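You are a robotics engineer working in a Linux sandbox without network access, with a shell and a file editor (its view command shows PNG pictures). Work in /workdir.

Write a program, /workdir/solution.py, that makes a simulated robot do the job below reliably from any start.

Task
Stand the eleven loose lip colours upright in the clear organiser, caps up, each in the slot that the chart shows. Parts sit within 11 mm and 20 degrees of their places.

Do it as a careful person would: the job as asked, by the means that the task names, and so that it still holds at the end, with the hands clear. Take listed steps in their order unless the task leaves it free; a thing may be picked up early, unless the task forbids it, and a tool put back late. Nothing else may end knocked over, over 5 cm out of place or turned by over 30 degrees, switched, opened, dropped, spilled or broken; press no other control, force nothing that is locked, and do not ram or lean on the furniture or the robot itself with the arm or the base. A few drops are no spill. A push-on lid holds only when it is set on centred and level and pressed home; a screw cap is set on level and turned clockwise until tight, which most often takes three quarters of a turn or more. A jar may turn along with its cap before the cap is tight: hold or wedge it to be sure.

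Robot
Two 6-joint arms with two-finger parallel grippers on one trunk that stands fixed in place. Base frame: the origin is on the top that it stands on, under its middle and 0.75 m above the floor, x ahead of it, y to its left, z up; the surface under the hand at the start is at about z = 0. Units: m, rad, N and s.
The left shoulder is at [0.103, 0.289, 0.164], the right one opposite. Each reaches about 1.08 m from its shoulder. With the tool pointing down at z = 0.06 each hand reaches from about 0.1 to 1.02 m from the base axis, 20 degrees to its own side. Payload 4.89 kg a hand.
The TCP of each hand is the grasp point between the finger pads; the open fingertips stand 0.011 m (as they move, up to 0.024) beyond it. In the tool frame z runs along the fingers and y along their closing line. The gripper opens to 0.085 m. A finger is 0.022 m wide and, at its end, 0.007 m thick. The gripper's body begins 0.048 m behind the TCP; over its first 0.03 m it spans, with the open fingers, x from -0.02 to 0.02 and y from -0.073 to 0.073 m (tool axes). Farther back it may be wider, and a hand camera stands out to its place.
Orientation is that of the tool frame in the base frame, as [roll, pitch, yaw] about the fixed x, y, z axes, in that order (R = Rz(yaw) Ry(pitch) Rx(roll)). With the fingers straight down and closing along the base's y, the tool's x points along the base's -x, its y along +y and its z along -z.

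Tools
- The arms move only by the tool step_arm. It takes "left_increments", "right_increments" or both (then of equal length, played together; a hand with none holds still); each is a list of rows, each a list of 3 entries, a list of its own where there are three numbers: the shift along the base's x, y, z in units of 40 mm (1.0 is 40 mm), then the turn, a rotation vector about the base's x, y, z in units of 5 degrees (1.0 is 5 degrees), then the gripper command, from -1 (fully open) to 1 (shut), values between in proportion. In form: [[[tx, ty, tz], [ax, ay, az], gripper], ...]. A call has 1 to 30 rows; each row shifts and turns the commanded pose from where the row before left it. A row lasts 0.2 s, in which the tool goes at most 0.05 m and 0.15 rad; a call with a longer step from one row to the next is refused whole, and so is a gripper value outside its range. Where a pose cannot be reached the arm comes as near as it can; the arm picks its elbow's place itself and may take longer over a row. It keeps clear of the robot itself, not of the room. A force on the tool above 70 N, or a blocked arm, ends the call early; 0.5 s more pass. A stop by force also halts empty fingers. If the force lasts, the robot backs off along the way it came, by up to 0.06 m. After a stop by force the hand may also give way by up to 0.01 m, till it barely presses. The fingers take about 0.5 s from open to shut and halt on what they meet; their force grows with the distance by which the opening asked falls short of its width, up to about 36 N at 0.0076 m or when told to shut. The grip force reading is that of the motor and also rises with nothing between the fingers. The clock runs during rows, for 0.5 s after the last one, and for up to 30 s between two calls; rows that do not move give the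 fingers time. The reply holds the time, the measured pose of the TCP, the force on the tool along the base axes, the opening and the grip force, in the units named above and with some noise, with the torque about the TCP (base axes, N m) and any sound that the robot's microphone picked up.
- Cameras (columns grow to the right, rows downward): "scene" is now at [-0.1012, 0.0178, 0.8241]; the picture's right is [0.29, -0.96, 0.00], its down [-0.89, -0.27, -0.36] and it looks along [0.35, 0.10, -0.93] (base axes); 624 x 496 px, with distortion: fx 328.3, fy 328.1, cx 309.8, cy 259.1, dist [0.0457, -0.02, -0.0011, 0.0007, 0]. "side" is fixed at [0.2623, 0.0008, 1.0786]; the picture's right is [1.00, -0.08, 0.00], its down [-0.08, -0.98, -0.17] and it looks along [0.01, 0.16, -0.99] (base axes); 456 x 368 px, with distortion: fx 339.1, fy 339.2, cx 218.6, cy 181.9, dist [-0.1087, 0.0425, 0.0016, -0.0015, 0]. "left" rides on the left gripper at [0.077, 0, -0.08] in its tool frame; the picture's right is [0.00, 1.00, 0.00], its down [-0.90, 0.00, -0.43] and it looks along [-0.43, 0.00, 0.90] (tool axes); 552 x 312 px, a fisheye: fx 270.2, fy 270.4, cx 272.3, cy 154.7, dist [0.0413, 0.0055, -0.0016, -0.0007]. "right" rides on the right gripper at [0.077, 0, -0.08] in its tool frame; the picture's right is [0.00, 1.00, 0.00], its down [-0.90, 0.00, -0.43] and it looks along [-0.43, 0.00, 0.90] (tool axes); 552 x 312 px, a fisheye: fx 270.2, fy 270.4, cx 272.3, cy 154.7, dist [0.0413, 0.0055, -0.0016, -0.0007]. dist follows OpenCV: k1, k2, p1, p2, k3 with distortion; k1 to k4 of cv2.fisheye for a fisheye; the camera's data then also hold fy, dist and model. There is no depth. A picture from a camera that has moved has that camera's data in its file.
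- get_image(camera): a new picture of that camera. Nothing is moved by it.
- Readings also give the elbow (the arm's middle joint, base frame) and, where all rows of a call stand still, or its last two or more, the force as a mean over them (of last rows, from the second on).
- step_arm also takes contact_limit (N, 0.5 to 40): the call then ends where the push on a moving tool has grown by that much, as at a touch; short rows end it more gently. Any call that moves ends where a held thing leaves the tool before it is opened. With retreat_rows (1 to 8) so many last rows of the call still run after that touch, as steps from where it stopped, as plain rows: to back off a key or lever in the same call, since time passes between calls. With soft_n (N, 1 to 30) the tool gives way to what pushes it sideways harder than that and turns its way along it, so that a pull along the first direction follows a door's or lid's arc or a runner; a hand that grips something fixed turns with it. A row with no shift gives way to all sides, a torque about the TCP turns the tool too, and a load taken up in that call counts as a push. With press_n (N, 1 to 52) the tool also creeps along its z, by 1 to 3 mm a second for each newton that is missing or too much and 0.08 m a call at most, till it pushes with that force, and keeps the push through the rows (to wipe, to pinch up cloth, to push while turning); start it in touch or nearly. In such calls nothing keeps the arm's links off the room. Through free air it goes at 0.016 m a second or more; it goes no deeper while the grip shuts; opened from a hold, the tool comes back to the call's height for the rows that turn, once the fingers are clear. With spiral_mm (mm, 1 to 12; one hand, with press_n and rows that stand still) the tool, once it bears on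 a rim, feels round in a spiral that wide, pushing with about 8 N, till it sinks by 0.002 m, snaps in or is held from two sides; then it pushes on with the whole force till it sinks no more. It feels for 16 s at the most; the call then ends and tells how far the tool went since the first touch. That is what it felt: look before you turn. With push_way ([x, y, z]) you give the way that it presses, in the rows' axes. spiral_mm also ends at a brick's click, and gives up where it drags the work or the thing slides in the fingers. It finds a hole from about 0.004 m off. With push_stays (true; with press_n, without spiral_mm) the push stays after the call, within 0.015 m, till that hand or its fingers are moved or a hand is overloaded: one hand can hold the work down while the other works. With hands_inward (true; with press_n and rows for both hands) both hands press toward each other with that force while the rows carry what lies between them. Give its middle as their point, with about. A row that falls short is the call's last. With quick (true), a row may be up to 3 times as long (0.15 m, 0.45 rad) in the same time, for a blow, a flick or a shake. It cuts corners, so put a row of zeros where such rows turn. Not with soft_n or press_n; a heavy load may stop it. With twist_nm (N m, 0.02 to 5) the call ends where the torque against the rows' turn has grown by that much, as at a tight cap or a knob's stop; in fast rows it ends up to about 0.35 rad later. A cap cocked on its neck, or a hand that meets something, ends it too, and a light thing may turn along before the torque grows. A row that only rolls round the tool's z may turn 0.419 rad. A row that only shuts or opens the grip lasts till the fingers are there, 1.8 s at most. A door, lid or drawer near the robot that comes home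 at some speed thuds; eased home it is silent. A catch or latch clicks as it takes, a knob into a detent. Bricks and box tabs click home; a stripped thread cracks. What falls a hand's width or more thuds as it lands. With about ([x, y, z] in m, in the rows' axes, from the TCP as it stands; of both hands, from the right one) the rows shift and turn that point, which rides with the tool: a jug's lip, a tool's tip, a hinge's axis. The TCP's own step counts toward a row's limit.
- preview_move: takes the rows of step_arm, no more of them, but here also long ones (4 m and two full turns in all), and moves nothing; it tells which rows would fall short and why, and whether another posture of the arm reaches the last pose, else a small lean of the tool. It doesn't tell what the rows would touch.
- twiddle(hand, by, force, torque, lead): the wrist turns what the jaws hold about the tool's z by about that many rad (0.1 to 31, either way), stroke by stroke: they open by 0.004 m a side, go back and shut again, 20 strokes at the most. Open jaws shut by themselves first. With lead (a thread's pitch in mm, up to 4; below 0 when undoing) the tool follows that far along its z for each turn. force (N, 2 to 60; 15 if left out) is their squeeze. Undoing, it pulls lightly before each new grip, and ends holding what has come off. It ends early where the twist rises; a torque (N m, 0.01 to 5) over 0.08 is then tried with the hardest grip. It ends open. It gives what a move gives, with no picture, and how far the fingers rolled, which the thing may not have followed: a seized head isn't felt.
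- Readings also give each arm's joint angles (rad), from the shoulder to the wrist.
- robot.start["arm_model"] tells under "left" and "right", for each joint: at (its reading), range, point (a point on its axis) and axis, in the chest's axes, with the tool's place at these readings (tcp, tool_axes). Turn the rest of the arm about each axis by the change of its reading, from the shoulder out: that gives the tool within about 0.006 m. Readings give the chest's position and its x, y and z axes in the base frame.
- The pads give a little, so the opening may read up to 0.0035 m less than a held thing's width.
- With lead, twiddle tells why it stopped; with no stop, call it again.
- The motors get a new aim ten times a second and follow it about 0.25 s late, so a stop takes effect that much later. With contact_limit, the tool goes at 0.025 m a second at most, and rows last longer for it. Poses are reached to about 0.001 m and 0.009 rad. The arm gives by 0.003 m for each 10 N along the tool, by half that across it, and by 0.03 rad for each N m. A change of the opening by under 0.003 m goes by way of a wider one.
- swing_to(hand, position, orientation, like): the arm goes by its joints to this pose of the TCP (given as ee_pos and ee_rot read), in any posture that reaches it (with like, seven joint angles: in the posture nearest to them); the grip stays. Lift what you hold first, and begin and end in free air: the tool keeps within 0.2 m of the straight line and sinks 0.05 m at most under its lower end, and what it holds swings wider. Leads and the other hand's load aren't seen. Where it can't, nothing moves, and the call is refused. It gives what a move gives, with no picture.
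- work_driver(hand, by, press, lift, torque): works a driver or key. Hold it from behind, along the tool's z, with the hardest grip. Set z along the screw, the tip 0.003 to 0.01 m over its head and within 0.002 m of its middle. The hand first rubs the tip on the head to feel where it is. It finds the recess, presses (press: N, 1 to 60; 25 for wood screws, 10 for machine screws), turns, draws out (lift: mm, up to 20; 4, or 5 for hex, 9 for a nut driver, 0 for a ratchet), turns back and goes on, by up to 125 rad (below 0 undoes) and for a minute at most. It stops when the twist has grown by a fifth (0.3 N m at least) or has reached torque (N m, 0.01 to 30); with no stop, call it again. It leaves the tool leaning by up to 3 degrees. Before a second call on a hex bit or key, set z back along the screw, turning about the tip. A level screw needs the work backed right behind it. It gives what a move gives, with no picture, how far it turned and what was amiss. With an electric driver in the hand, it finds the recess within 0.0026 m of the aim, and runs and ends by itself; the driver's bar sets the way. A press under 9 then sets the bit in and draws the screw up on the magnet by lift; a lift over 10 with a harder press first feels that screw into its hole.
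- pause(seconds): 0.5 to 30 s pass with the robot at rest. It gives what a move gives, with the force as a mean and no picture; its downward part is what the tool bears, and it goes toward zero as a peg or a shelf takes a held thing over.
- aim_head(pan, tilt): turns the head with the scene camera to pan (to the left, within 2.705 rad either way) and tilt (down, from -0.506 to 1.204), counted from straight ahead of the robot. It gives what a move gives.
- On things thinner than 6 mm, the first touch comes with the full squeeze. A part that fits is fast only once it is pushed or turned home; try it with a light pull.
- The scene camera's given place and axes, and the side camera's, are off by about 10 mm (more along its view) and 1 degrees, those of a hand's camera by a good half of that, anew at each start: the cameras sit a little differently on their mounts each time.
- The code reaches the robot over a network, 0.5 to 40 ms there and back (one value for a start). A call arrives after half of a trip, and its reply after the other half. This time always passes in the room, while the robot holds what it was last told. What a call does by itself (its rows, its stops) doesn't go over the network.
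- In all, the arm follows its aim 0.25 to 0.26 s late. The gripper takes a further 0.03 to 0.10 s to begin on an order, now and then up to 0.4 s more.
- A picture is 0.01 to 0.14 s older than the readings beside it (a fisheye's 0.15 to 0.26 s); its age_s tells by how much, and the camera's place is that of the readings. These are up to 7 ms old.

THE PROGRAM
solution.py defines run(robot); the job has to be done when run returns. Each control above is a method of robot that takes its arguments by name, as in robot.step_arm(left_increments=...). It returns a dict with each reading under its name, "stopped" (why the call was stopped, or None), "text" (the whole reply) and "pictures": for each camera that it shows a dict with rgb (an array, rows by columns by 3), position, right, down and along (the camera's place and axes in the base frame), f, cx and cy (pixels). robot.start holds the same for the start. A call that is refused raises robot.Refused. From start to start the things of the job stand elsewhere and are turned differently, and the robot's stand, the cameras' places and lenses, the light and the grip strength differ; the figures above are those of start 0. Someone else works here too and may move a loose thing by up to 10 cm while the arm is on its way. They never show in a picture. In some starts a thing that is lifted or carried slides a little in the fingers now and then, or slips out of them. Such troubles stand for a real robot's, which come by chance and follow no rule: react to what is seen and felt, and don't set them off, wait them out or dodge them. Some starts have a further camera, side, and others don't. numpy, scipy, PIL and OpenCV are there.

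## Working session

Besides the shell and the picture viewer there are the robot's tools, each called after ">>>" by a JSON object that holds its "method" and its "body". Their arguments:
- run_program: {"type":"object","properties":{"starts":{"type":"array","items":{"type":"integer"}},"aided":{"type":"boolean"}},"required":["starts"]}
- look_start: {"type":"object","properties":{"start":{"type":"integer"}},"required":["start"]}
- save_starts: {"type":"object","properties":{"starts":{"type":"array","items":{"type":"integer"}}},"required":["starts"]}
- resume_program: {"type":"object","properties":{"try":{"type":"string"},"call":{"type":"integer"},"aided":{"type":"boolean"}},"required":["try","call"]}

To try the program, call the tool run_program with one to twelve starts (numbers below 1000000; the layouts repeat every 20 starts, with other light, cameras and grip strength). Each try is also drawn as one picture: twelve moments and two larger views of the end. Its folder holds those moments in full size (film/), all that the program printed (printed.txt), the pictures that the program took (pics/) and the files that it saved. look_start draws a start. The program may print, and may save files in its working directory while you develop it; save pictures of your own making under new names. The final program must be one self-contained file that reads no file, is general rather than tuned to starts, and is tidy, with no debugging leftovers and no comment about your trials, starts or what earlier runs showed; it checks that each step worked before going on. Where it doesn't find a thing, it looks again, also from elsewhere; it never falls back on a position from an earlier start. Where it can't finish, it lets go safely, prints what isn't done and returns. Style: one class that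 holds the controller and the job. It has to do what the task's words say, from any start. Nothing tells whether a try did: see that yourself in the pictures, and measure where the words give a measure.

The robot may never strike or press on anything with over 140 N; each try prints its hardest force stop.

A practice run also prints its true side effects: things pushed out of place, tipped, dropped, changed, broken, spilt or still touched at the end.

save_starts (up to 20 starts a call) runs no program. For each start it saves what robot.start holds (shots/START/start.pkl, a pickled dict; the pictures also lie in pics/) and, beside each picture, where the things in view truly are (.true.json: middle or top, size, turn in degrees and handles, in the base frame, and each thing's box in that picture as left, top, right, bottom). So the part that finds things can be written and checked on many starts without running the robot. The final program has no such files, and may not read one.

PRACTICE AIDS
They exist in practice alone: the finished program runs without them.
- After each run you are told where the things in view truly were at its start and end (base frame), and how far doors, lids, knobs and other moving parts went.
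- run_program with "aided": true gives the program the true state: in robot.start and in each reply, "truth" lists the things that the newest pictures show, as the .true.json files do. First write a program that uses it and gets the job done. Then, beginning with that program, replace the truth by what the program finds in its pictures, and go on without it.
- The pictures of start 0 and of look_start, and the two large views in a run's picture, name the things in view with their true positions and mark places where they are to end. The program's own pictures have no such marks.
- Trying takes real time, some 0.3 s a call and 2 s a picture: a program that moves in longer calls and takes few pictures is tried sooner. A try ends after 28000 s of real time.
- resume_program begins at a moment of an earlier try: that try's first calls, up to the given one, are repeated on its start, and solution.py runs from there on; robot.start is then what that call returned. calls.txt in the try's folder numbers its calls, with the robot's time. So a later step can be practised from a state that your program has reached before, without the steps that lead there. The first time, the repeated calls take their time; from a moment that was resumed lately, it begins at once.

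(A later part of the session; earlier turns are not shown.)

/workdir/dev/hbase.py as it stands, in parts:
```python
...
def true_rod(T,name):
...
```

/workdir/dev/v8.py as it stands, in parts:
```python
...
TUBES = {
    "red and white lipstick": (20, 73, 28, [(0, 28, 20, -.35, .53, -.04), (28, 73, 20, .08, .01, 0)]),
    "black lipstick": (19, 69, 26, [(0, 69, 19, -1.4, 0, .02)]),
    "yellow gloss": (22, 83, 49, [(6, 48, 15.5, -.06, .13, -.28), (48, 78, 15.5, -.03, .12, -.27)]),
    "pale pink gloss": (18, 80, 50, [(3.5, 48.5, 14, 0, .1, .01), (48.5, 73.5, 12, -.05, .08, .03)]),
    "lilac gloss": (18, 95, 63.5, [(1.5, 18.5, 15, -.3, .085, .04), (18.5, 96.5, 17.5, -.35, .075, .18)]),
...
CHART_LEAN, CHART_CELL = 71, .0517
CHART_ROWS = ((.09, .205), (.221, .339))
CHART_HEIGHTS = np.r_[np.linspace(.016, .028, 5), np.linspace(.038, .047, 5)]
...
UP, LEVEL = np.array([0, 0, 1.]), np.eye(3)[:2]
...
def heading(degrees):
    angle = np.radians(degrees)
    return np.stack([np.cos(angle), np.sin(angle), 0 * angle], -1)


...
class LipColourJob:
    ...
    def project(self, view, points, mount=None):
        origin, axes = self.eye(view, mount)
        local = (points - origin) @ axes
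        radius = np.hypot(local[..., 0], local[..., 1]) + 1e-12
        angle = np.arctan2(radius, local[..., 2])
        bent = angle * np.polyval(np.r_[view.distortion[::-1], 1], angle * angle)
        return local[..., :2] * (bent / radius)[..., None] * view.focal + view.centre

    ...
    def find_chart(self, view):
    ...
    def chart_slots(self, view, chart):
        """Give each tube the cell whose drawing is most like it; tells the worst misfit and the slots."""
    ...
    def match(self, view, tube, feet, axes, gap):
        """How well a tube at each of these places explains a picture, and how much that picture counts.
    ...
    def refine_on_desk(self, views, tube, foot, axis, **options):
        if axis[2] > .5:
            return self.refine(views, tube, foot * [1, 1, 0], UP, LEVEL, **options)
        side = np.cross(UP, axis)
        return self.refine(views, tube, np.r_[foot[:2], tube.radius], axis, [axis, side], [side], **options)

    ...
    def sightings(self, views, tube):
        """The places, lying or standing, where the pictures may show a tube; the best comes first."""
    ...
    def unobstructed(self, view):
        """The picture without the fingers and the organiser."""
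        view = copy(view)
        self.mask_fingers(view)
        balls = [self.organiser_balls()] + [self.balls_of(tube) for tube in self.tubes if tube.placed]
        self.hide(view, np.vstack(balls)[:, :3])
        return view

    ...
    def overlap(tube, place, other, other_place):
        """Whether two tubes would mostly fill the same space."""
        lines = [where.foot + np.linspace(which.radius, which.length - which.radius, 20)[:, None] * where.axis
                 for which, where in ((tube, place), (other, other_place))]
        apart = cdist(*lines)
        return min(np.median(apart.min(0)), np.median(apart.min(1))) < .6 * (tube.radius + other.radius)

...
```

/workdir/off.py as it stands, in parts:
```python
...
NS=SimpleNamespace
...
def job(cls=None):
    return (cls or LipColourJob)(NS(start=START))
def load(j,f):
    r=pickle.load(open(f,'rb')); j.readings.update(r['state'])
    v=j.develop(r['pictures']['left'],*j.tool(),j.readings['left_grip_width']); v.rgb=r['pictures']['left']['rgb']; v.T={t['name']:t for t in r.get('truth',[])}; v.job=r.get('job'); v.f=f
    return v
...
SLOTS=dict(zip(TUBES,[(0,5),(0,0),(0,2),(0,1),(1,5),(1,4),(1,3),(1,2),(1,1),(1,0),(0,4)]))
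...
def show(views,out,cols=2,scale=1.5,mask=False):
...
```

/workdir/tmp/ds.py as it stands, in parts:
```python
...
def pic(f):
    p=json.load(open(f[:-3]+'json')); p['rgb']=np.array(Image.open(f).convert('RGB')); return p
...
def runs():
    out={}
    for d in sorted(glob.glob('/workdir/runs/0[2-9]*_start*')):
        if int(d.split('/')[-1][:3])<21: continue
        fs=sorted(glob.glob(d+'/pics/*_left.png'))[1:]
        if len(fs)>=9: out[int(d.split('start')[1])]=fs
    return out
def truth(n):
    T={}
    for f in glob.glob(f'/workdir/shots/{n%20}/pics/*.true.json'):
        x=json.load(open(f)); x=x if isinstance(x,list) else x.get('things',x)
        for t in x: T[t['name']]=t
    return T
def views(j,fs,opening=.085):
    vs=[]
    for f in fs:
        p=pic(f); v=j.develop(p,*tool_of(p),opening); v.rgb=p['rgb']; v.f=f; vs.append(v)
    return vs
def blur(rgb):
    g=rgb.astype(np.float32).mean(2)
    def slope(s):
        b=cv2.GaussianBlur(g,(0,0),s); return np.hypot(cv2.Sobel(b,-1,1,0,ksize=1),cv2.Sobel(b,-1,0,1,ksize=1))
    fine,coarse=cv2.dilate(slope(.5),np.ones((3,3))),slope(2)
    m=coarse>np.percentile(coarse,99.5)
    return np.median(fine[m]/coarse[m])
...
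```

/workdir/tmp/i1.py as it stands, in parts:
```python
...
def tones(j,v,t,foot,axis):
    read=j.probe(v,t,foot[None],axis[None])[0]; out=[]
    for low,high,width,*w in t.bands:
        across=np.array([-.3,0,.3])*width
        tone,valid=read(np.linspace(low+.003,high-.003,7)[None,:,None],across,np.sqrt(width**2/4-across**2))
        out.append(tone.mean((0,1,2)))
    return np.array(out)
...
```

```bash
cd /workdir && cat > tmp/i3.py <<'E'
from ds import *
from multiprocessing import Pool
C=pickle.load(open('tmp/cal3.pk','rb')); R=runs()
def variant(target):
    class V(LipColourJob):
        def develop(s,picture,*a,**k):
            if target is None: return super().develop(picture,*a,**k)
            r=blur(picture['rgb']); x=(4-.25*r*r)/(r*r-1); d=target-x
            im=picture['rgb'].astype(np.float32)
            im=im+(.36-d)*(im-cv2.GaussianBlur(im,(0,0),1))*1.3
            return super().develop(dict(picture,rgb=np.maximum(im,0)),*a,**k)
    return V
def one(a):
    n,target=a; j=job(variant(target)); j.organiser,j.mount=C[n][:2]; fs=R[n]
    vs=[j.unobstructed(v) for v in views(j,fs[:4]+fs[8:9])]; T=truth(n)
    return [j.refine_on_desk(vs,t,*true_rod(T,t.name),steps=(.002,.001)).score for t in j.tubes]
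if __name__=='__main__':
    np.set_printoptions(linewidth=200,precision=2,suppress=True)
    ns=sorted(R,key=lambda n:blur(pic(R[n][1])['rgb']))
    print([n[:5] for n in TUBES])
    for target in (None,.86,.6,.4):
        S=np.array(Pool(2).map(one,[(n,target) for n in ns]))
        print(target); print(' min ',S.min(0)); print(' soft',S[:10].mean(0)); print(' mid ',S[20:35].mean(0)); print(' shrp',S[-10:].mean(0))
        print(' red',S[:,0])
E
time python tmp/i3.py
```

```text
['red a', 'black', 'yello', 'pale ', 'lilac', 'grey ', 'rose ', 'mauve', 'coral', 'nude ', 'cherr']
None
 min  [0.2  0.32 0.3  0.31 0.35 0.39 0.29 0.44 0.39 0.44 0.37]
 soft [0.34 0.39 0.43 0.39 0.43 0.44 0.39 0.48 0.48 0.49 0.49]
 mid  [0.38 0.41 0.46 0.41 0.43 0.47 0.43 0.53 0.52 0.5  0.53]
 shrp [0.42 0.45 0.49 0.41 0.45 0.49 0.41 0.54 0.49 0.52 0.52]
 red [0.27 0.32 0.47 0.27 0.43 0.2  0.34 0.34 0.35 0.37 0.36 0.44 0.34 0.47 0.39 0.35 0.35 0.33 0.49 0.35 0.31 0.44 0.36 0.31 0.47 0.35 0.36 0.36 0.48 0.31 0.42 0.35 0.47 0.33 0.38 0.33 0.45 0.4  0.38
 0.31 0.36 0.36 0.4  0.4  0.36 0.35 0.25 0.37 0.45 0.5  0.41 0.38 0.5  0.43 0.38 0.38 0.41]
0.86
 min  [0.21 0.33 0.3  0.32 0.35 0.4  0.29 0.45 0.39 0.44 0.38]
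 soft [0.35 0.41 0.45 0.4  0.44 0.46 0.4  0.5  0.5  0.51 0.51]
 mid  [0.38 0.41 0.46 0.41 0.43 0.47 0.43 0.53 0.52 0.5  0.53]
 shrp [0.41 0.43 0.48 0.4  0.44 0.48 0.4  0.52 0.47 0.51 0.51]
 red [0.3  0.35 0.49 0.3  0.44 0.21 0.35 0.36 0.36 0.38 0.38 0.46 0.35 0.48 0.4  0.36 0.36 0.34 0.5  0.36 0.32 0.44 0.36 0.31 0.47 0.35 0.36 0.37 0.48 0.31 0.42 0.34 0.47 0.33 0.38 0.32 0.44 0.39 0.38
 0.31 0.36 0.36 0.39 0.4  0.35 0.33 0.25 0.36 0.44 0.49 0.4  0.37 0.48 0.41 0.37 0.36 0.39]
0.6
 min  [0.22 0.34 0.31 0.32 0.35 0.41 0.29 0.46 0.4  0.45 0.39]
 soft [0.37 0.42 0.46 0.41 0.45 0.47 0.41 0.51 0.51 0.52 0.52]
 mid  [0.39 0.43 0.47 0.42 0.44 0.48 0.44 0.54 0.53 0.52 0.55]
 shrp [0.42 0.45 0.49 0.41 0.45 0.49 0.41 0.54 0.49 0.52 0.52]
 red [0.31 0.36 0.5  0.31 0.45 0.22 0.35 0.37 0.37 0.39 0.39 0.48 0.36 0.5  0.41 0.37 0.37 0.35 0.51 0.37 0.33 0.45 0.37 0.32 0.49 0.36 0.37 0.38 0.5  0.32 0.43 0.36 0.48 0.34 0.39 0.34 0.46 0.41 0.38
 0.32 0.37 0.37 0.4  0.41 0.36 0.35 0.26 0.37 0.45 0.51 0.41 0.38 0.5  0.43 0.38 0.38 0.41]
0.4
 min  [0.23 0.35 0.33 0.33 0.35 0.41 0.29 0.46 0.4  0.46 0.4 ]
 soft [0.37 0.43 0.47 0.41 0.45 0.48 0.41 0.52 0.52 0.53 0.53]
 mid  [0.4  0.44 0.49 0.42 0.44 0.49 0.44 0.55 0.54 0.53 0.56]
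 shrp [0.43 0.46 0.51 0.42 0.46 0.5  0.41 0.55 0.5  0.53 0.53]
 red [0.32 0.37 0.51 0.32 0.45 0.23 0.36 0.38 0.38 0.4  0.4  0.49 0.36 0.51 0.42 0.38 0.38 0.36 0.51 0.38 0.34 0.46 0.38 0.32 0.5  0.37 0.38 0.39 0.51 0.33 0.44 0.36 0.49 0.34 0.4  0.36 0.47 0.41 0.38
 0.33 0.38 0.38 0.41 0.41 0.37 0.36 0.26 0.38 0.46 0.52 0.42 0.39 0.5  0.43 0.39 0.39 0.42]
real	2m41.244s
user	4m34.423s
sys	0m11.413s
```

```bash
cd /workdir && cat > tmp/i4.py <<'E'
from ds import *
from i1 import tones
from multiprocessing import Pool
C=pickle.load(open('tmp/cal3.pk','rb')); R=runs()
def one(n):
    j=job(); j.organiser,j.mount=C[n][:2]; fs=R[n]; T=truth(n); t=j.tubes[0]; f,a=true_rod(T,t.name)
    far=[j.unobstructed(v) for v in views(j,fs[:4]+fs[8:9])]
    near=[j.unobstructed(v) for v in views(j,fs[9:11],.032)]
    s=j.refine_on_desk(far,t,f,a,steps=(.002,.001)); c=j.refine_on_desk(near,t,f,a,steps=(.002,.001))
    def mean(vs,s):
        w=np.array([j.match(v,t,s.foot[None],s.axis[None],.001)[1][0] for v in vs])+1e-9
        return (np.array([tones(j,v,t,s.foot,s.axis).ravel() for v in vs])*w[:,None]).sum(0)/w.sum()
    return '%2d %3d far %.2f %s near %.2f (%.1f) %s'%(n%20,n,s.score,mean(far,s),c.score,c.shown,mean(near,c))
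if __name__=='__main__':
    np.set_printoptions(linewidth=200,precision=2,suppress=True,floatmode='fixed',sign=' ')
    print('\n'.join(Pool(2).map(one,sorted(R,key=lambda n:n%20))))
E
time python tmp/i4.py
```

```text
 0   0 far 0.36 [-0.28  0.45 -0.02  0.16  0.03 -0.00] near 0.59 (2.3) [-0.44  0.71 -0.06  0.12  0.00  0.01]
 0 100 far 0.32 [-0.26  0.43 -0.02  0.17  0.04 -0.00] near 0.65 (2.1) [-0.36  0.63 -0.05  0.13  0.01  0.01]
 0  40 far 0.35 [-0.31  0.45 -0.02  0.13  0.02 -0.00] near 0.59 (2.2) [-0.47  0.71 -0.06  0.10 -0.00  0.01]
 0 120 far 0.37 [-0.25  0.47 -0.04  0.18  0.02 -0.01] near 0.59 (1.7) [-0.42  0.68 -0.08  0.12  0.01  0.00]
 1  21 far 0.41 [-0.30  0.50 -0.05  0.20  0.04 -0.00] near 0.49 (2.2) [-0.52  0.75 -0.09  0.01  0.02  0.00]
 1 101 far 0.36 [-0.24  0.45 -0.03  0.17  0.04 -0.01] near 0.53 (2.2) [-0.52  0.72 -0.07  0.02  0.03 -0.01]
 1 121 far 0.34 [-0.26  0.43 -0.02  0.18  0.03  0.00] near 0.60 (2.1) [-0.51  0.67 -0.06  0.01  0.01  0.01]
 2   2 far 0.33 [-0.19  0.42 -0.02  0.20  0.03 -0.00] near 0.00 (0.0) [-0.38  0.28 -0.04 -0.05  0.04 -0.03]
 2 102 far 0.33 [-0.20  0.43 -0.03  0.19  0.03 -0.01] near 0.59 (2.3) [-0.35  0.67 -0.07  0.13  0.01 -0.00]
 2  42 far 0.40 [-0.21  0.48 -0.04  0.23  0.02 -0.01] near 0.54 (1.6) [-0.30  0.62 -0.06  0.21  0.02 -0.01]
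 2 122 far 0.35 [-0.19  0.43 -0.03  0.23  0.03 -0.01] near 0.59 (2.2) [-0.31  0.65 -0.07  0.14  0.01 -0.00]
 3   3 far 0.36 [-0.22  0.45 -0.03  0.24  0.01  0.00] near 0.27 (0.8) [-0.35  0.36 -0.03  0.01  0.02 -0.03]
 3 103 far 0.27 [-0.24  0.40 -0.01  0.16 -0.00  0.02] near 0.60 (2.2) [-0.42  0.60 -0.05  0.05  0.02  0.00]
 3 123 far 0.35 [-0.24  0.45 -0.02  0.23  0.02  0.01] near 0.59 (2.5) [-0.45  0.65 -0.05  0.07  0.01  0.01]
 4   4 far 0.35 [-0.32  0.47 -0.03  0.10  0.03 -0.01] near 0.22 (0.7) [-0.11  0.33 -0.02  0.22  0.01 -0.00]
 4 104 far 0.31 [-0.30  0.44 -0.03  0.07  0.05 -0.02] near 0.60 (2.1) [-0.52  0.71 -0.07  0.02  0.02 -0.00]
 4  44 far 0.31 [-0.34  0.45 -0.03  0.08  0.04 -0.00] near 0.62 (2.0) [-0.51  0.71 -0.07  0.07  0.01  0.01]
 5   5 far 0.35 [-0.30  0.46 -0.03  0.15  0.03 -0.01] near 0.38 (0.4) [-0.23  0.43 -0.02  0.25  0.03 -0.00]
 5  25 far 0.40 [-0.32  0.50 -0.04  0.14  0.02 -0.01] near 0.60 (1.6) [-0.33  0.63 -0.06  0.16  0.01  0.00]
 5 105 far 0.36 [-0.29  0.46 -0.03  0.18  0.03 -0.00] near 0.59 (2.0) [-0.47  0.66 -0.06  0.02  0.01  0.00]
 6   6 far 0.47 [-0.28  0.59 -0.05  0.23  0.02 -0.01] near 0.68 (1.1) [-0.36  0.71 -0.07  0.14  0.01  0.00]
 6 106 far 0.47 [-0.32  0.63 -0.05  0.20  0.04 -0.01] near 0.64 (1.1) [-0.42  0.78 -0.08  0.13  0.01  0.00]
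 6  46 far 0.43 [-0.28  0.58 -0.05  0.21  0.03 -0.01] near 0.67 (1.1) [-0.38  0.72 -0.08  0.11  0.01  0.00]
 7   7 far 0.44 [-0.30  0.55 -0.04  0.19  0.03  0.01] near 0.31 (1.2) [-0.58  0.47 -0.04 -0.21  0.05 -0.02]
 7 107 far 0.38 [-0.33  0.54 -0.04  0.15  0.04 -0.01] near 0.65 (2.0) [-0.46  0.70 -0.07  0.08  0.01  0.01]
 8   8 far 0.48 [-0.35  0.57 -0.05  0.18  0.03 -0.00] near 0.24 (0.8) [-0.76  0.48 -0.05 -0.26  0.03 -0.02]
 8 108 far 0.37 [-0.29  0.55 -0.05  0.21  0.03 -0.02] near 0.58 (2.3) [-0.40  0.68 -0.08  0.13  0.01 -0.00]
 9   9 far 0.41 [-0.32  0.55 -0.04  0.16  0.03 -0.01] near 0.03 (0.4) [-0.17  0.10  0.00 -0.17  0.17 -0.02]
 9 109 far 0.36 [-0.28  0.50 -0.03  0.18  0.03 -0.00] near 0.50 (2.2) [-0.47  0.67 -0.07 -0.00  0.01  0.00]
10  10 far 0.47 [-0.34  0.50 -0.04  0.13  0.03 -0.00] near 0.68 (1.2) [-0.38  0.65 -0.06  0.09  0.00  0.01]
10 110 far 0.44 [-0.32  0.48 -0.03  0.11  0.02 -0.00] near 0.69 (1.2) [-0.40  0.63 -0.06  0.07  0.01  0.00]
11  11 far 0.38 [-0.24  0.47 -0.02  0.20  0.02  0.01] near 0.03 (0.1) [-0.26  0.30 -0.02  0.11  0.05 -0.01]
11  31 far 0.25 [-0.26  0.42 -0.02  0.18  0.01  0.02] near 0.55 (2.0) [-0.43  0.67 -0.05  0.11 -0.01  0.02]
11 111 far 0.38 [-0.28  0.50 -0.04  0.23  0.03 -0.00] near 0.52 (2.4) [-0.39  0.69 -0.08  0.11  0.01 -0.01]
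12  12 far 0.36 [-0.20  0.47 -0.04  0.26  0.03 -0.01] near 0.56 (2.2) [-0.28  0.67 -0.08  0.17  0.01 -0.00]
12  32 far 0.31 [-0.27  0.45 -0.02  0.17  0.03  0.00] near 0.62 (2.3) [-0.41  0.66 -0.06  0.10  0.00  0.00]
12 112 far 0.38 [-0.25  0.48 -0.04  0.23  0.02 -0.01] near 0.62 (2.2) [-0.39  0.69 -0.07  0.15  0.00 -0.00]
13  13 far 0.35 [-0.30  0.50 -0.04  0.11  0.04 -0.01] near 0.60 (2.4) [-0.47  0.73 -0.08  0.05  0.01  0.01]
13  33 far 0.43 [-0.24  0.55 -0.05  0.24  0.03 -0.01] near 0.59 (1.9) [-0.48  0.75 -0.08  0.09  0.01  0.01]
13 113 far 0.34 [-0.34  0.46 -0.02  0.09  0.03  0.01] near 0.58 (2.5) [-0.49  0.70 -0.06  0.06  0.00  0.02]
14  14 far 0.36 [-0.30  0.43 -0.03  0.18  0.04 -0.01] near 0.55 (2.1) [-0.52  0.73 -0.07  0.08  0.01  0.00]
14  34 far 0.33 [-0.39  0.41 -0.03  0.04  0.02 -0.00] near 0.02 (0.1) [-0.08  0.19 -0.01  0.17  0.02 -0.00]
14 114 far 0.20 [-0.33  0.33 -0.01  0.09  0.01  0.01] near 0.15 (0.4) [-0.24  0.29 -0.02  0.08  0.03 -0.01]
15  15 far 0.35 [-0.44  0.46 -0.04  0.01  0.04 -0.01] near 0.48 (2.2) [-0.43  0.63 -0.07 -0.02  0.02 -0.00]
15  35 far 0.27 [-0.37  0.40 -0.03  0.08  0.05 -0.01] near 0.54 (2.1) [-0.48  0.60 -0.06 -0.06  0.02 -0.00]
15 115 far 0.31 [-0.39  0.44 -0.03  0.10  0.05 -0.01] near 0.51 (1.9) [-0.45  0.63 -0.06  0.06  0.02 -0.00]
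16  36 far 0.47 [-0.23  0.55 -0.05  0.27  0.02 -0.00] near 0.69 (1.1) [-0.30  0.66 -0.06  0.11  0.01  0.00]
16 116 far 0.45 [-0.25  0.53 -0.05  0.22  0.03 -0.01] near 0.65 (1.2) [-0.36  0.70 -0.08  0.11  0.01 -0.00]
17  17 far 0.50 [-0.36  0.54 -0.03  0.18 -0.00  0.01] near 0.55 (2.2) [-0.52  0.70 -0.07  0.04  0.01  0.01]
17  37 far 0.49 [-0.35  0.52 -0.03  0.19  0.00  0.01] near 0.50 (2.4) [-0.52  0.67 -0.07 -0.03  0.01 -0.00]
17 117 far 0.50 [-0.37  0.53 -0.04  0.18  0.01  0.01] near 0.48 (2.0) [-0.52  0.68 -0.07 -0.01  0.01  0.01]
18  18 far 0.42 [-0.36  0.55 -0.04  0.13  0.02 -0.00] near 0.71 (1.1) [-0.47  0.78 -0.07  0.10  0.00  0.00]
18  38 far 0.39 [-0.28  0.54 -0.05  0.20  0.04 -0.01] near 0.69 (1.2) [-0.37  0.77 -0.09  0.12  0.01 -0.00]
18 118 far 0.45 [-0.29  0.59 -0.05  0.23  0.03 -0.01] near 0.70 (1.1) [-0.41  0.80 -0.09  0.17  0.01 -0.00]
19  19 far 0.34 [-0.28  0.46 -0.02  0.18  0.03  0.00] near 0.65 (1.7) [-0.44  0.68 -0.06  0.05  0.01 -0.00]
19  39 far 0.40 [-0.27  0.55 -0.04  0.21  0.04 -0.01] near 0.58 (1.6) [-0.43  0.75 -0.08  0.08  0.01 -0.00]
19 119 far 0.38 [-0.26  0.53 -0.04  0.21  0.03 -0.01] near 0.64 (1.6) [-0.39  0.74 -0.10  0.13  0.02 -0.01]
real	0m18.843s
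user	0m28.401s
sys	0m3.989s
```

```bash
cd /workdir && cat > tmp/i5.py <<'E'
from ds import *
from multiprocessing import Pool
C=pickle.load(open('tmp/cal3.pk','rb')); R=runs()
def one(n):
    j=job(); j.organiser,j.mount=C[n][:2]; fs=R[n]; T=truth(n)
    al=views(j,fs[:9]); far=[j.unobstructed(v) for v in al[:4]+al[8:9]]
    tr={t.name:NS(foot=true_rod(T,t.name)[0],axis=true_rod(T,t.name)[1]) for t in j.tubes}
    out=[]
    for t in j.tubes:
        good=ghost=0; where=None
        for s in j.sightings(far,t):
            on=[o for o in j.tubes if j.overlap(t,s,o,tr[o.name])]
            if any(o is t for o in on): good=max(good,s.score)
            elif not on and s.score>ghost: ghost=s.score; where=np.round((s.middle-np.r_[j.organiser[:2],0])*1e3).astype(int).tolist()
        out.append((good,ghost,where))
    v=al[7]; found=j.find_chart(v)[1]
    m=sorted((j.chart_slots(v,found+np.r_[c*CHART_CELL*heading(found[2]+90),0]) for c in (0,1,-1)),key=lambda e:e[0])
    return n,out,m[0][0],m[0][1][:11]==list(SLOTS.values()),m[1][0]
if __name__=='__main__':
    np.set_printoptions(linewidth=200,precision=2,suppress=True,floatmode='fixed')
    X=Pool(2).map(one,sorted(R)); pickle.dump(X,open('tmp/i5.pk','wb'))
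    G=np.array([[o[0] for o in x[1]] for x in X]); H=np.array([[o[1] for o in x[1]] for x in X])
    print([n[:4] for n in TUBES]); print('good min',G.min(0)); print('good 10%',np.percentile(G,10,0)); print('ghost med',np.median(H,0)); print('ghost 90%',np.percentile(H,90,0)); print('ghost max',H.max(0))
    print('chart',np.sort([x[2] for x in X]),all(x[3] for x in X),min(x[4] for x in X))
    for x in X:
        for name,o in zip(TUBES,x[1]):
            if o[1]>.2: print(x[0],name[:5],'%.2f %.2f'%o[:2],o[2],end=' | ')
E
time python tmp/i5.py
```

```text
Still running in the background as job /tmp/bash_jobs.1000/9ea930f3985a (pid 10493).
```

```bash
cat /tmp/bash_jobs.1000/9ea930f3985a/stdout /tmp/bash_jobs.1000/9ea930f3985a/stderr
```

```text
['red ', 'blac', 'yell', 'pale', 'lila', 'grey', 'rose', 'mauv', 'cora', 'nude', 'cher']
good min [0.20 0.32 0.31 0.31 0.35 0.39 0.29 0.44 0.39 0.44 0.37]
good 10% [0.31 0.37 0.35 0.36 0.39 0.42 0.33 0.48 0.43 0.47 0.46]
ghost med [0.20 0.21 0.14 0.17 0.11 0.15 0.10 0.15 0.11 0.09 0.17]
ghost 90% [0.24 0.25 0.17 0.21 0.13 0.16 0.11 0.18 0.15 0.11 0.19]
ghost max [0.26 0.53 0.20 0.22 0.17 0.27 0.13 0.19 0.17 0.18 0.20]
chart [0.04 0.06 0.06 0.06 0.06 0.07 0.07 0.07 0.07 0.07 0.08 0.08 0.09 0.09 0.09 0.09 0.09 0.09 0.09 0.09 0.10 0.10 0.10 0.10 0.10 0.10 0.10 0.10 0.11 0.12 0.12 0.12 0.12 0.12 0.12 0.12 0.13 0.13 0.13
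 0.13 0.13 0.13 0.14 0.14 0.15 0.15 0.15 0.16 0.16 0.17 0.17 0.18 0.21 0.68 0.68 1.31 1.74] False 0.33529243603587094
0 black 0.41 0.24 [-120, 125, 10] | 2 red a 0.33 0.21 [-65, 289, 10] | 2 black 0.45 0.22 [-98, 86, 10] | 3 black 0.55 0.33 [-169, 112, 10] | 4 red a 0.35 0.23 [-87, 261, 36] | 6 red a 0.47 0.25 [58, 351, 10] | 6 black 0.45 0.21 [-103, 120, 10] | 7 red a 0.44 0.20 [52, 294, 10] | 9 red a 0.41 0.23 [-61, 279, 10] | 9 black 0.43 0.20 [-71, 82, 34] | 10 red a 0.47 0.23 [47, 365, 10] | 11 black 0.41 0.21 [-127, 122, 10] | 11 pale  0.41 0.21 [-94, -22, 9] | 12 red a 0.36 0.22 [-52, 265, 10] | 13 black 0.43 0.22 [-14, 93, 10] | 13 pale  0.48 0.21 [-94, 40, 9] | 14 red a 0.36 0.21 [-64, 282, 10] | 14 black 0.49 0.22 [-27, 113, 10] | 15 red a 0.34 0.21 [-65, 286, 10] | 15 black 0.43 0.21 [-17, 90, 10] | 17 black 0.50 0.22 [-38, 81, 10] | 18 red a 0.42 0.22 [61, 310, 10] | 19 red a 0.34 0.21 [-71, 270, 10] | 19 black 0.43 0.22 [-94, 117, 10] | 21 black 0.44 0.23 [-122, 122, 10] | 25 red a 0.40 0.22 [-7, 313, 10] | 25 black 0.46 0.20 [-25, 83, 10] | 31 black 0.43 0.25 [-126, 121, 10] | 33 red a 0.43 0.21 [39, 286, 10] | 33 black 0.45 0.22 [-14, 89, 10] | 33 pale  0.43 0.20 [-97, 39, 9] | 34 red a 0.32 0.22 [-83, 282, 36] | 34 black 0.49 0.21 [-27, 115, 10] | 35 black 0.35 0.22 [-14, 90, 10] | 36 red a 0.47 0.24 [33, 381, 10] | 36 black 0.40 0.20 [-53, 84, 10] | 37 black 0.46 0.21 [-39, 82, 10] | 38 red a 0.39 0.23 [49, 327, 10] | 39 red a 0.40 0.22 [-69, 276, 10] | 39 black 0.45 0.24 [-100, 90, 34] | 40 red a 0.34 0.20 [-59, 313, 10] | 40 black 0.44 0.23 [-123, 124, 10] | 42 black 0.54 0.25 [-95, 71, 10] | 44 red a 0.31 0.22 [-86, 261, 36] | 44 pale  0.42 0.21 [-94, 41, 9] | 44 grey  0.40 0.20 [-83, 163, 8] | 46 red a 0.43 0.24 [101, 344, 10] | 46 black 0.46 0.22 [-104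, 89, 10] | 100 black 0.34 0.23 [-122, 123, 10] | 101 red a 0.36 0.20 [-70, 252, 10] | 101 black 0.40 0.22 [-121, 121, 10] | 102 black 0.50 0.22 [-96, 70, 34] | 103 black 0.42 0.39 [-171, 111, 10] | 104 red a 0.31 0.24 [-92, 265, 36] | 106 red a 0.47 0.26 [58, 345, 10] | 106 black 0.53 0.25 [-100, 120, 10] | 106 pale  0.37 0.21 [-98, 264, 9] | 107 red a 0.38 0.22 [52, 296, 10] | 108 black 0.43 0.20 [-96, 86, 10] | 109 red a 0.36 0.21 [-61, 279, 10] | 110 red a 0.44 0.23 [50, 352, 10] | 111 black 0.50 0.24 [-127, 122, 10] | 111 pale  0.36 0.21 [-103, 31, 9] | 112 black 0.45 0.21 [-55, 86, 10] | 113 black 0.38 0.21 [-14, 90, 10] | 115 black 0.40 0.21 [-15, 89, 10] | 115 pale  0.41 0.21 [-113, 30, 9] | 116 red a 0.44 0.22 [34, 381, 10] | 116 black 0.48 0.22 [-52, 80, 10] | 117 black 0.46 0.21 [-37, 79, 10] | 118 red a 0.45 0.26 [45, 334, 10] | 119 red a 0.38 0.23 [-69, 276, 10] | 119 black 0.42 0.24 [-99, 89, 34] | 120 black 0.41 0.24 [-121, 124, 10] | 121 black 0.34 0.21 [-124, 121, 10] | 121 pale  0.39 0.22 [-101, 28, 9] | 122 black 0.42 0.23 [-99, 78, 10] | 123 black 0.55 0.53 [-171, 115, 10] | 123 pale  0.39 0.22 [-65, 31, 9] | 123 grey  0.41 0.27 [-85, 167, 8] | 
real	15m12.356s
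user	26m6.390s
sys	0m31.810s
```

```bash
cd /workdir && cat > tmp/i6.py <<'E'
from ds import *
C=pickle.load(open('tmp/cal3.pk','rb')); R=runs()
X=pickle.load(open('tmp/i5.pk','rb'))
print([(x[0],round(x[2],2),R[x[0]][0].split('/')[3]) for x in X if x[2]>.16])
n=123; j=job(); j.organiser,j.mount=C[n][:2]; fs=R[n]; T=truth(n)
al=views(j,fs[:9]); far=[j.unobstructed(v) for v in al[:4]+al[8:9]]
t=j.tubes[1]
for s in j.sightings(far,t)[:4]:
    print(round(s.score,2),round(s.shown,2),np.round(s.foot,3),np.round(s.axis,2),[np.round(np.ravel(j.match(v,t,s.foot[None],s.axis[None],.001)),2).tolist() for v in far])
bad=[x[0] for x in X if x[2]>.3]
vs=far[:3]+far[4:]
for b in bad:
    v=views(j,R[b][7:8])[0]; v.label=str(b); vs.append(v)
show(vs,'tmp/i6.png',2,1.2)
E
python tmp/i6.py
```

```text
[(5, np.float64(1.74), '021_start5'), (19, np.float64(0.16), '026_start19'), (25, np.float64(1.31), '023_start25'), (34, np.float64(0.68), '023_start34'), (35, np.float64(0.21), '023_start35'), (42, np.float64(0.68), '027_start42'), (46, np.float64(0.17), '027_start46'), (114, np.float64(0.18), '029_start114'), (121, np.float64(0.17), '028_start121')]
0.55 0.46 [ 0.127 -0.023  0.   ] [0. 0. 1.] [[0.42, 0.16], [0.24, 0.0], [0.55, 0.3], [0.75, 0.0], [0.75, 0.0]]
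0.53 0.25 [ 0.13  -0.032  0.01 ] [-0.42  0.91  0.  ] [[0.33, 0.0], [0.75, 0.0], [0.59, 0.25], [0.75, 0.0], [0.75, 0.0]]
0.45 0.3 [ 0.106 -0.08   0.01 ] [0.38 0.92 0.  ] [[0.54, 0.19], [0.7, 0.0], [0.2, 0.09], [0.75, 0.0], [0.75, 0.0]]
0.43 0.29 [0.101 0.021 0.01 ] [ 0.5  -0.87  0.  ] [[0.21, 0.02], [0.64, 0.0], [0.45, 0.25], [0.75, 0.0], [0.75, 0.0]]
```

View /workdir/tmp/i6.png

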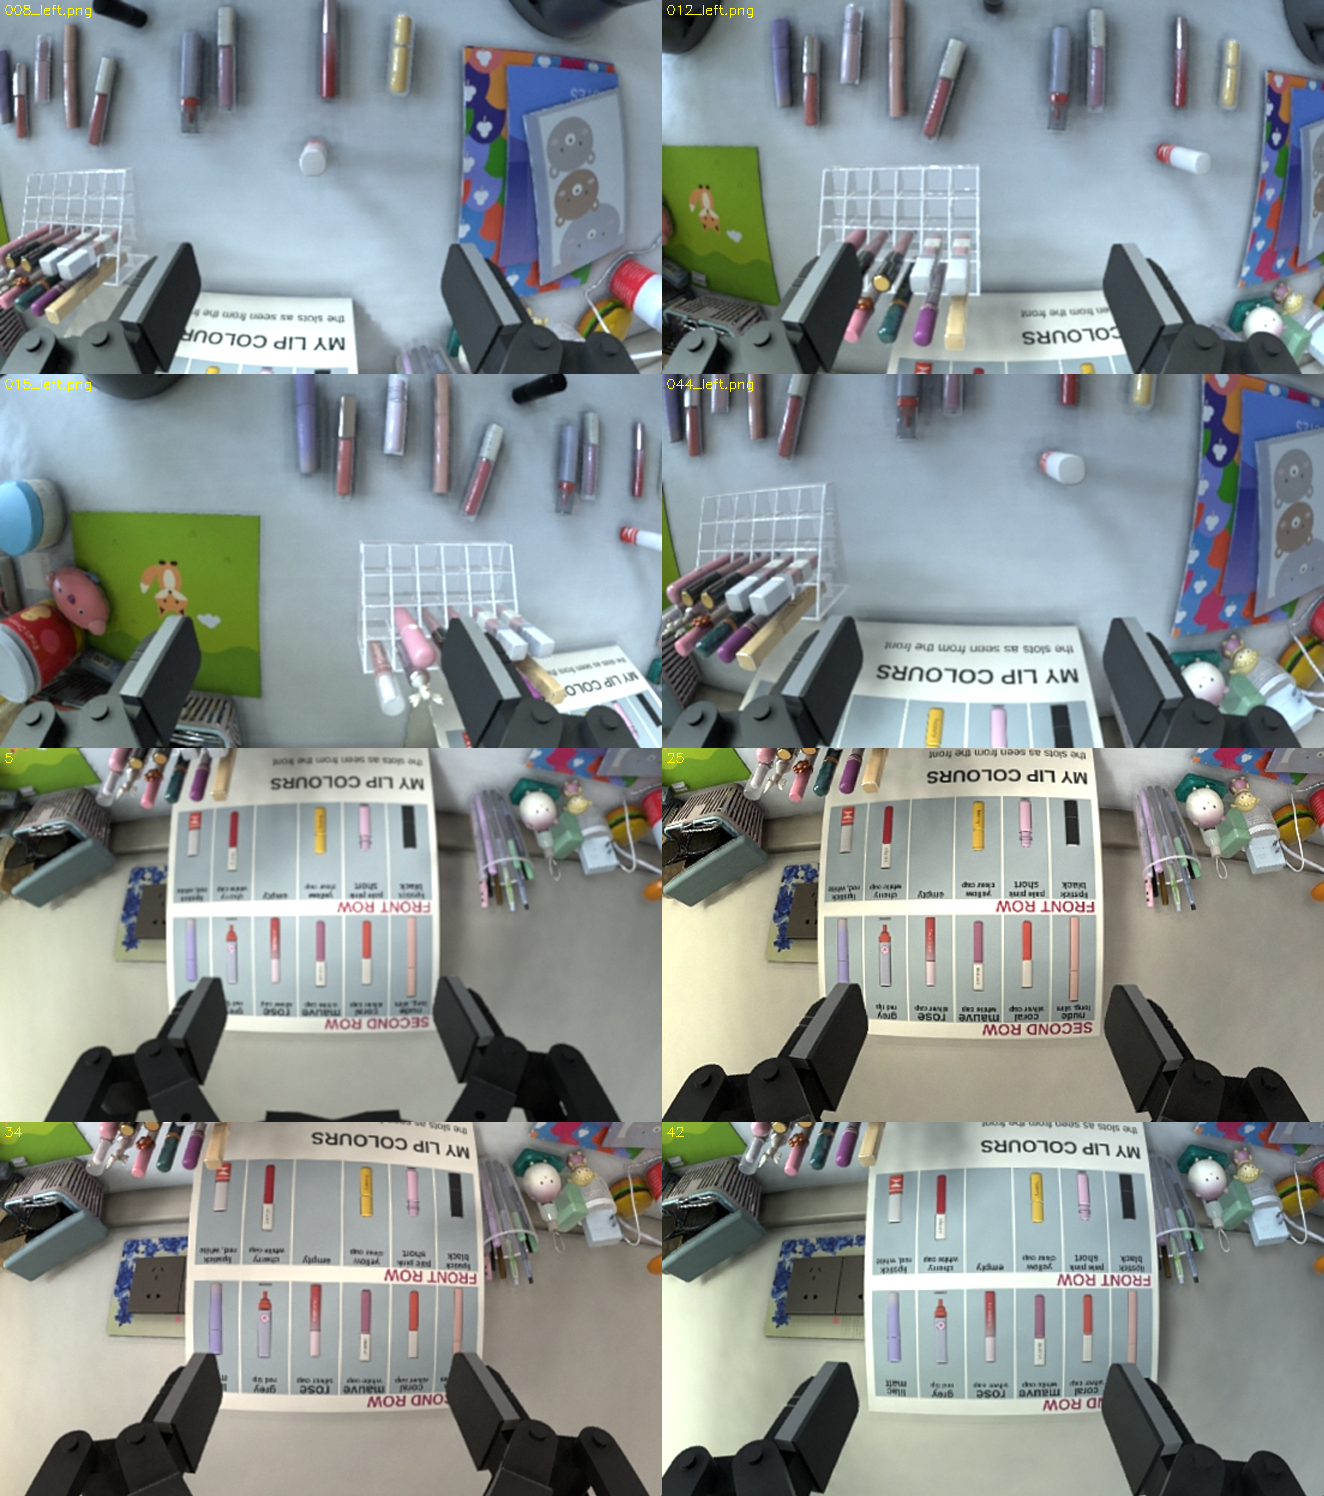

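```bash
cd /workdir && grep -c ' chart ' runs/02[1-9]_*/log.txt | grep -v ':1$'; grep -h ' chart ' runs/027_start42/log.txt runs/023_start34/log.txt runs/023_start25/log.txt runs/021_start5/log.txt; cat > tmp/i7.py <<'E'
from ds import *
C=pickle.load(open('tmp/cal3.pk','rb')); R=runs()
np.set_printoptions(linewidth=200,precision=3,suppress=True)
vs=[]
for n in (5,25,34,42,35,114):
    j=job(); j.organiser,j.mount=C[n][:2]; fs=R[n]
    v=views(j,fs[:8])[7]; sc,found=j.find_chart(v)
    print(n,sc,found,j.organiser,truth(n).get('lip colour chart',{}).get('centre'),truth(n).get('lip colour chart',{}).get('yaw'),[round(j.chart_slots(v,found+np.r_[c*CHART_CELL*heading(found[2]+90),0])[0],2) for c in (-2,-1,0,1,2)])
    x,y,yaw,rise=found; rising = heading(yaw) * np.cos(np.radians(CHART_LEAN)) + UP * np.sin(np.radians(CHART_LEAN))
    across, heights = np.meshgrid([-.018, -.015, -.002, 0, .002, .015, .018], CHART_HEIGHTS)
    v.marks=[(j.project(v,[x, y, rise] + (CHART_ROWS[row][0] + heights)[..., None] * rising+ ((2.5 - column) * CHART_CELL + across)[..., None] * heading(yaw + 90)).reshape(-1,2),(0,255,0)) for row,column in product(range(2),range(6))]
    v.label=str(n); v.crop=[100,0,440,260]; vs.append(v)
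show(vs,'tmp/i7.png',3,1.5,mask=True)
E
python tmp/i7.py
```

```text
runs/021_start5/log.txt:2
runs/023_start25/log.txt:2
runs/023_start34/log.txt:3
runs/024_start33/log.txt:0
runs/027_start42/log.txt:2
  32   48.9  121 chart 0.58 [0.4825 0.0729 0.     0.0038] None
  36   55.5  139 chart 0.62 [ 4.843e-01  7.080e-02  2.000e+00 -1.900e-03] None
  32   49.5  107 chart 0.59 [ 4.183e-01  1.100e-02 -2.000e+00  1.900e-03] None
  36   57.0  137 chart 0.57 [0.4241 0.061  2.     0.    ] None
  40   64.8  164 chart 0.64 [ 0.4187  0.013  -4.      0.    ] None
  32   50.3  110 chart 0.56 [ 0.4871 -0.0433  2.      0.    ] None
  36   57.5  137 chart 0.61 [ 0.4855 -0.0393  0.     -0.0019] None
  32   62.4  192 chart 0.57 [4.812e-01 8.700e-03 2.000e+00 1.900e-03] None
  36   72.7  242 chart 0.59 [ 0.487  -0.0394  0.      0.0019] None
5 0.5661963 [0.482 0.009 2.    0.004] [ 0.336 -0.165  0.48   0.   ] None None [np.float64(1.76), np.float64(1.89), np.float64(1.89), np.float64(1.74), np.float64(1.74)]
25 0.5637881 [ 0.487 -0.043  2.     0.   ] [ 0.336 -0.165  0.25   0.   ] None None [np.float64(1.16), np.float64(1.31), np.float64(1.31), np.float64(1.31), np.float64(0.52)]
34 0.59211373 [ 0.418  0.011 -2.     0.002] [ 0.287 -0.165  0.616  0.   ] None None [np.float64(0.68), np.float64(0.68), np.float64(1.76), np.float64(1.76), np.float64(1.76)]
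42 0.5812196 [0.482 0.073 0.    0.004] [ 0.336 -0.115  0.268  0.   ] None None [np.float64(1.74), np.float64(1.74), np.float64(0.68), np.float64(0.68), np.float64(0.52)]
35 0.5606897 [0.472 0.02  2.    0.002] [ 0.336 -0.116  0.869  0.   ] None None [np.float64(0.63), np.float64(0.63), np.float64(0.21), np.float64(0.65), np.float64(0.65)]
114 0.5870062 [ 0.418  0.011 -2.     0.002] [ 0.286 -0.165  0.734  0.   ] None None [np.float64(0.7), np.float64(0.7), np.float64(0.18), np.float64(0.34), np.float64(0.53)]
```

View /workdir/tmp/i7.png

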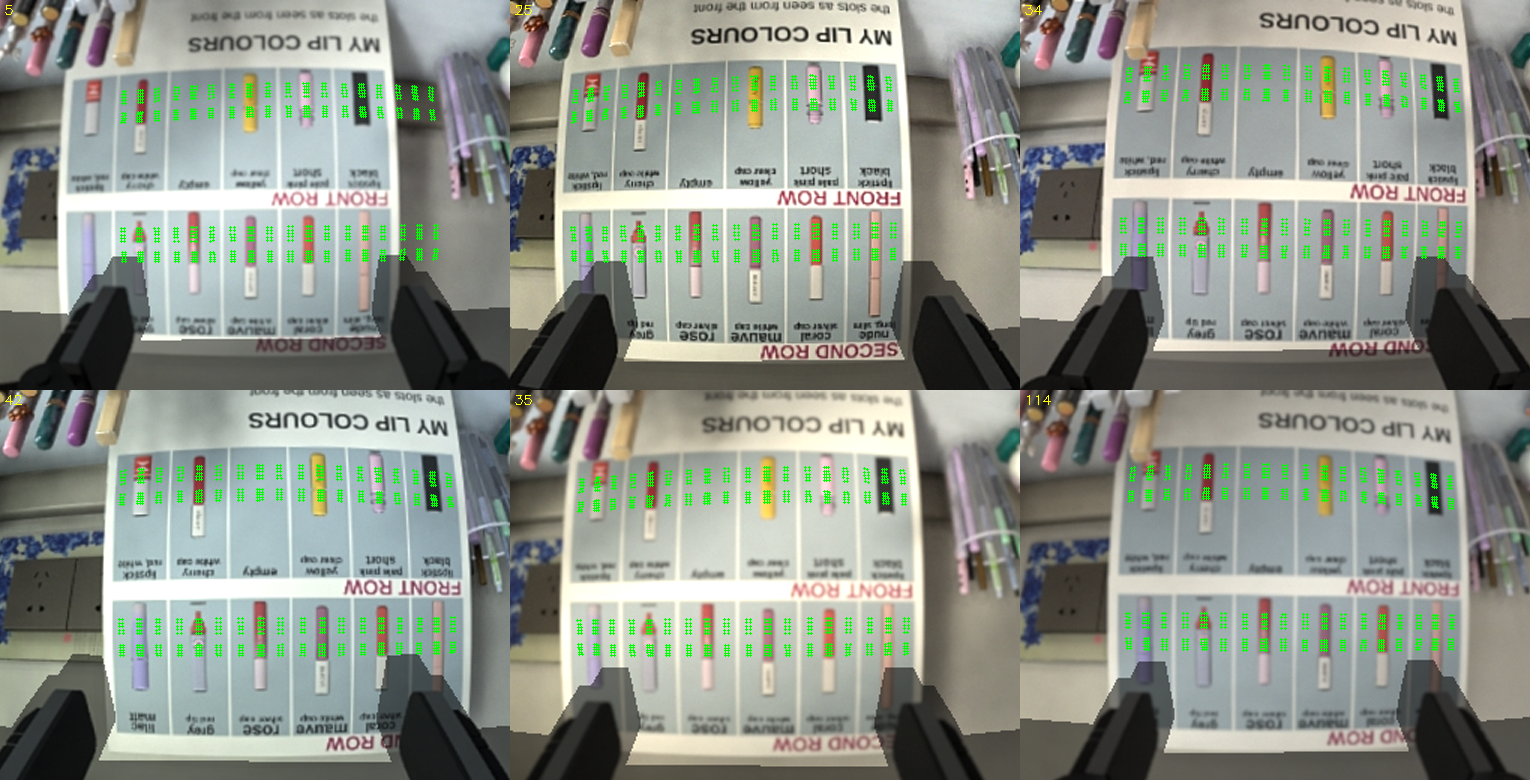

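```bash
cd /workdir && ls && wc -l dev/main.py && cat mk.sh && cat ed.py && diff dev/main.py dev/v8.py && echo same
```

```text
__pycache__
aid1.py
base1.py
dev
ed.py
explib.py
fit0.py
lg.sh
lg2.sh
m.py
m2.py
mk.sh
mont.py
near.py
off.py
pics
rev.py
runs
shots
solution.py
start0
t.py
t2.py
t_hover.py
t_reg.py
t_sight.py
tmp
trk.py
up.py
vis0.py
1517 dev/main.py
#!/bin/bash
cd /workdir; cat dev/main.py > solution.py; for h in "$@"; do cat dev/$h.py >> solution.py; done; python -m py_compile solution.py
"""tiny editing helper: replace methods of dev/main.py by name"""
import re
P='/workdir/dev/main.py'
def span(s,name):
    m=re.search(r'^(    @\w+\n)?    def %s\('%name,s,re.M); assert m,name
    e=re.compile(r'^(    @|    def |    # -----|def )',re.M).search(s,m.end()); return m.start(),e.start()
def put(name,text):
    s=open(P).read(); a,b=span(s,name); t=text.strip('\n')
    open(P,'w').write(s[:a]+(t+'\n\n'+('\n' if s[b:].startswith('def ') else '') if t else '')+s[b:])
def after(name,text):
    s=open(P).read(); a,b=span(s,name); open(P,'w').write(s[:b]+text.strip('\n')+'\n\n'+s[b:])
def sub(old,new):
    s=open(P).read(); assert s.count(old)==1,(s.count(old),old); open(P,'w').write(s.replace(old,new))
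same
```

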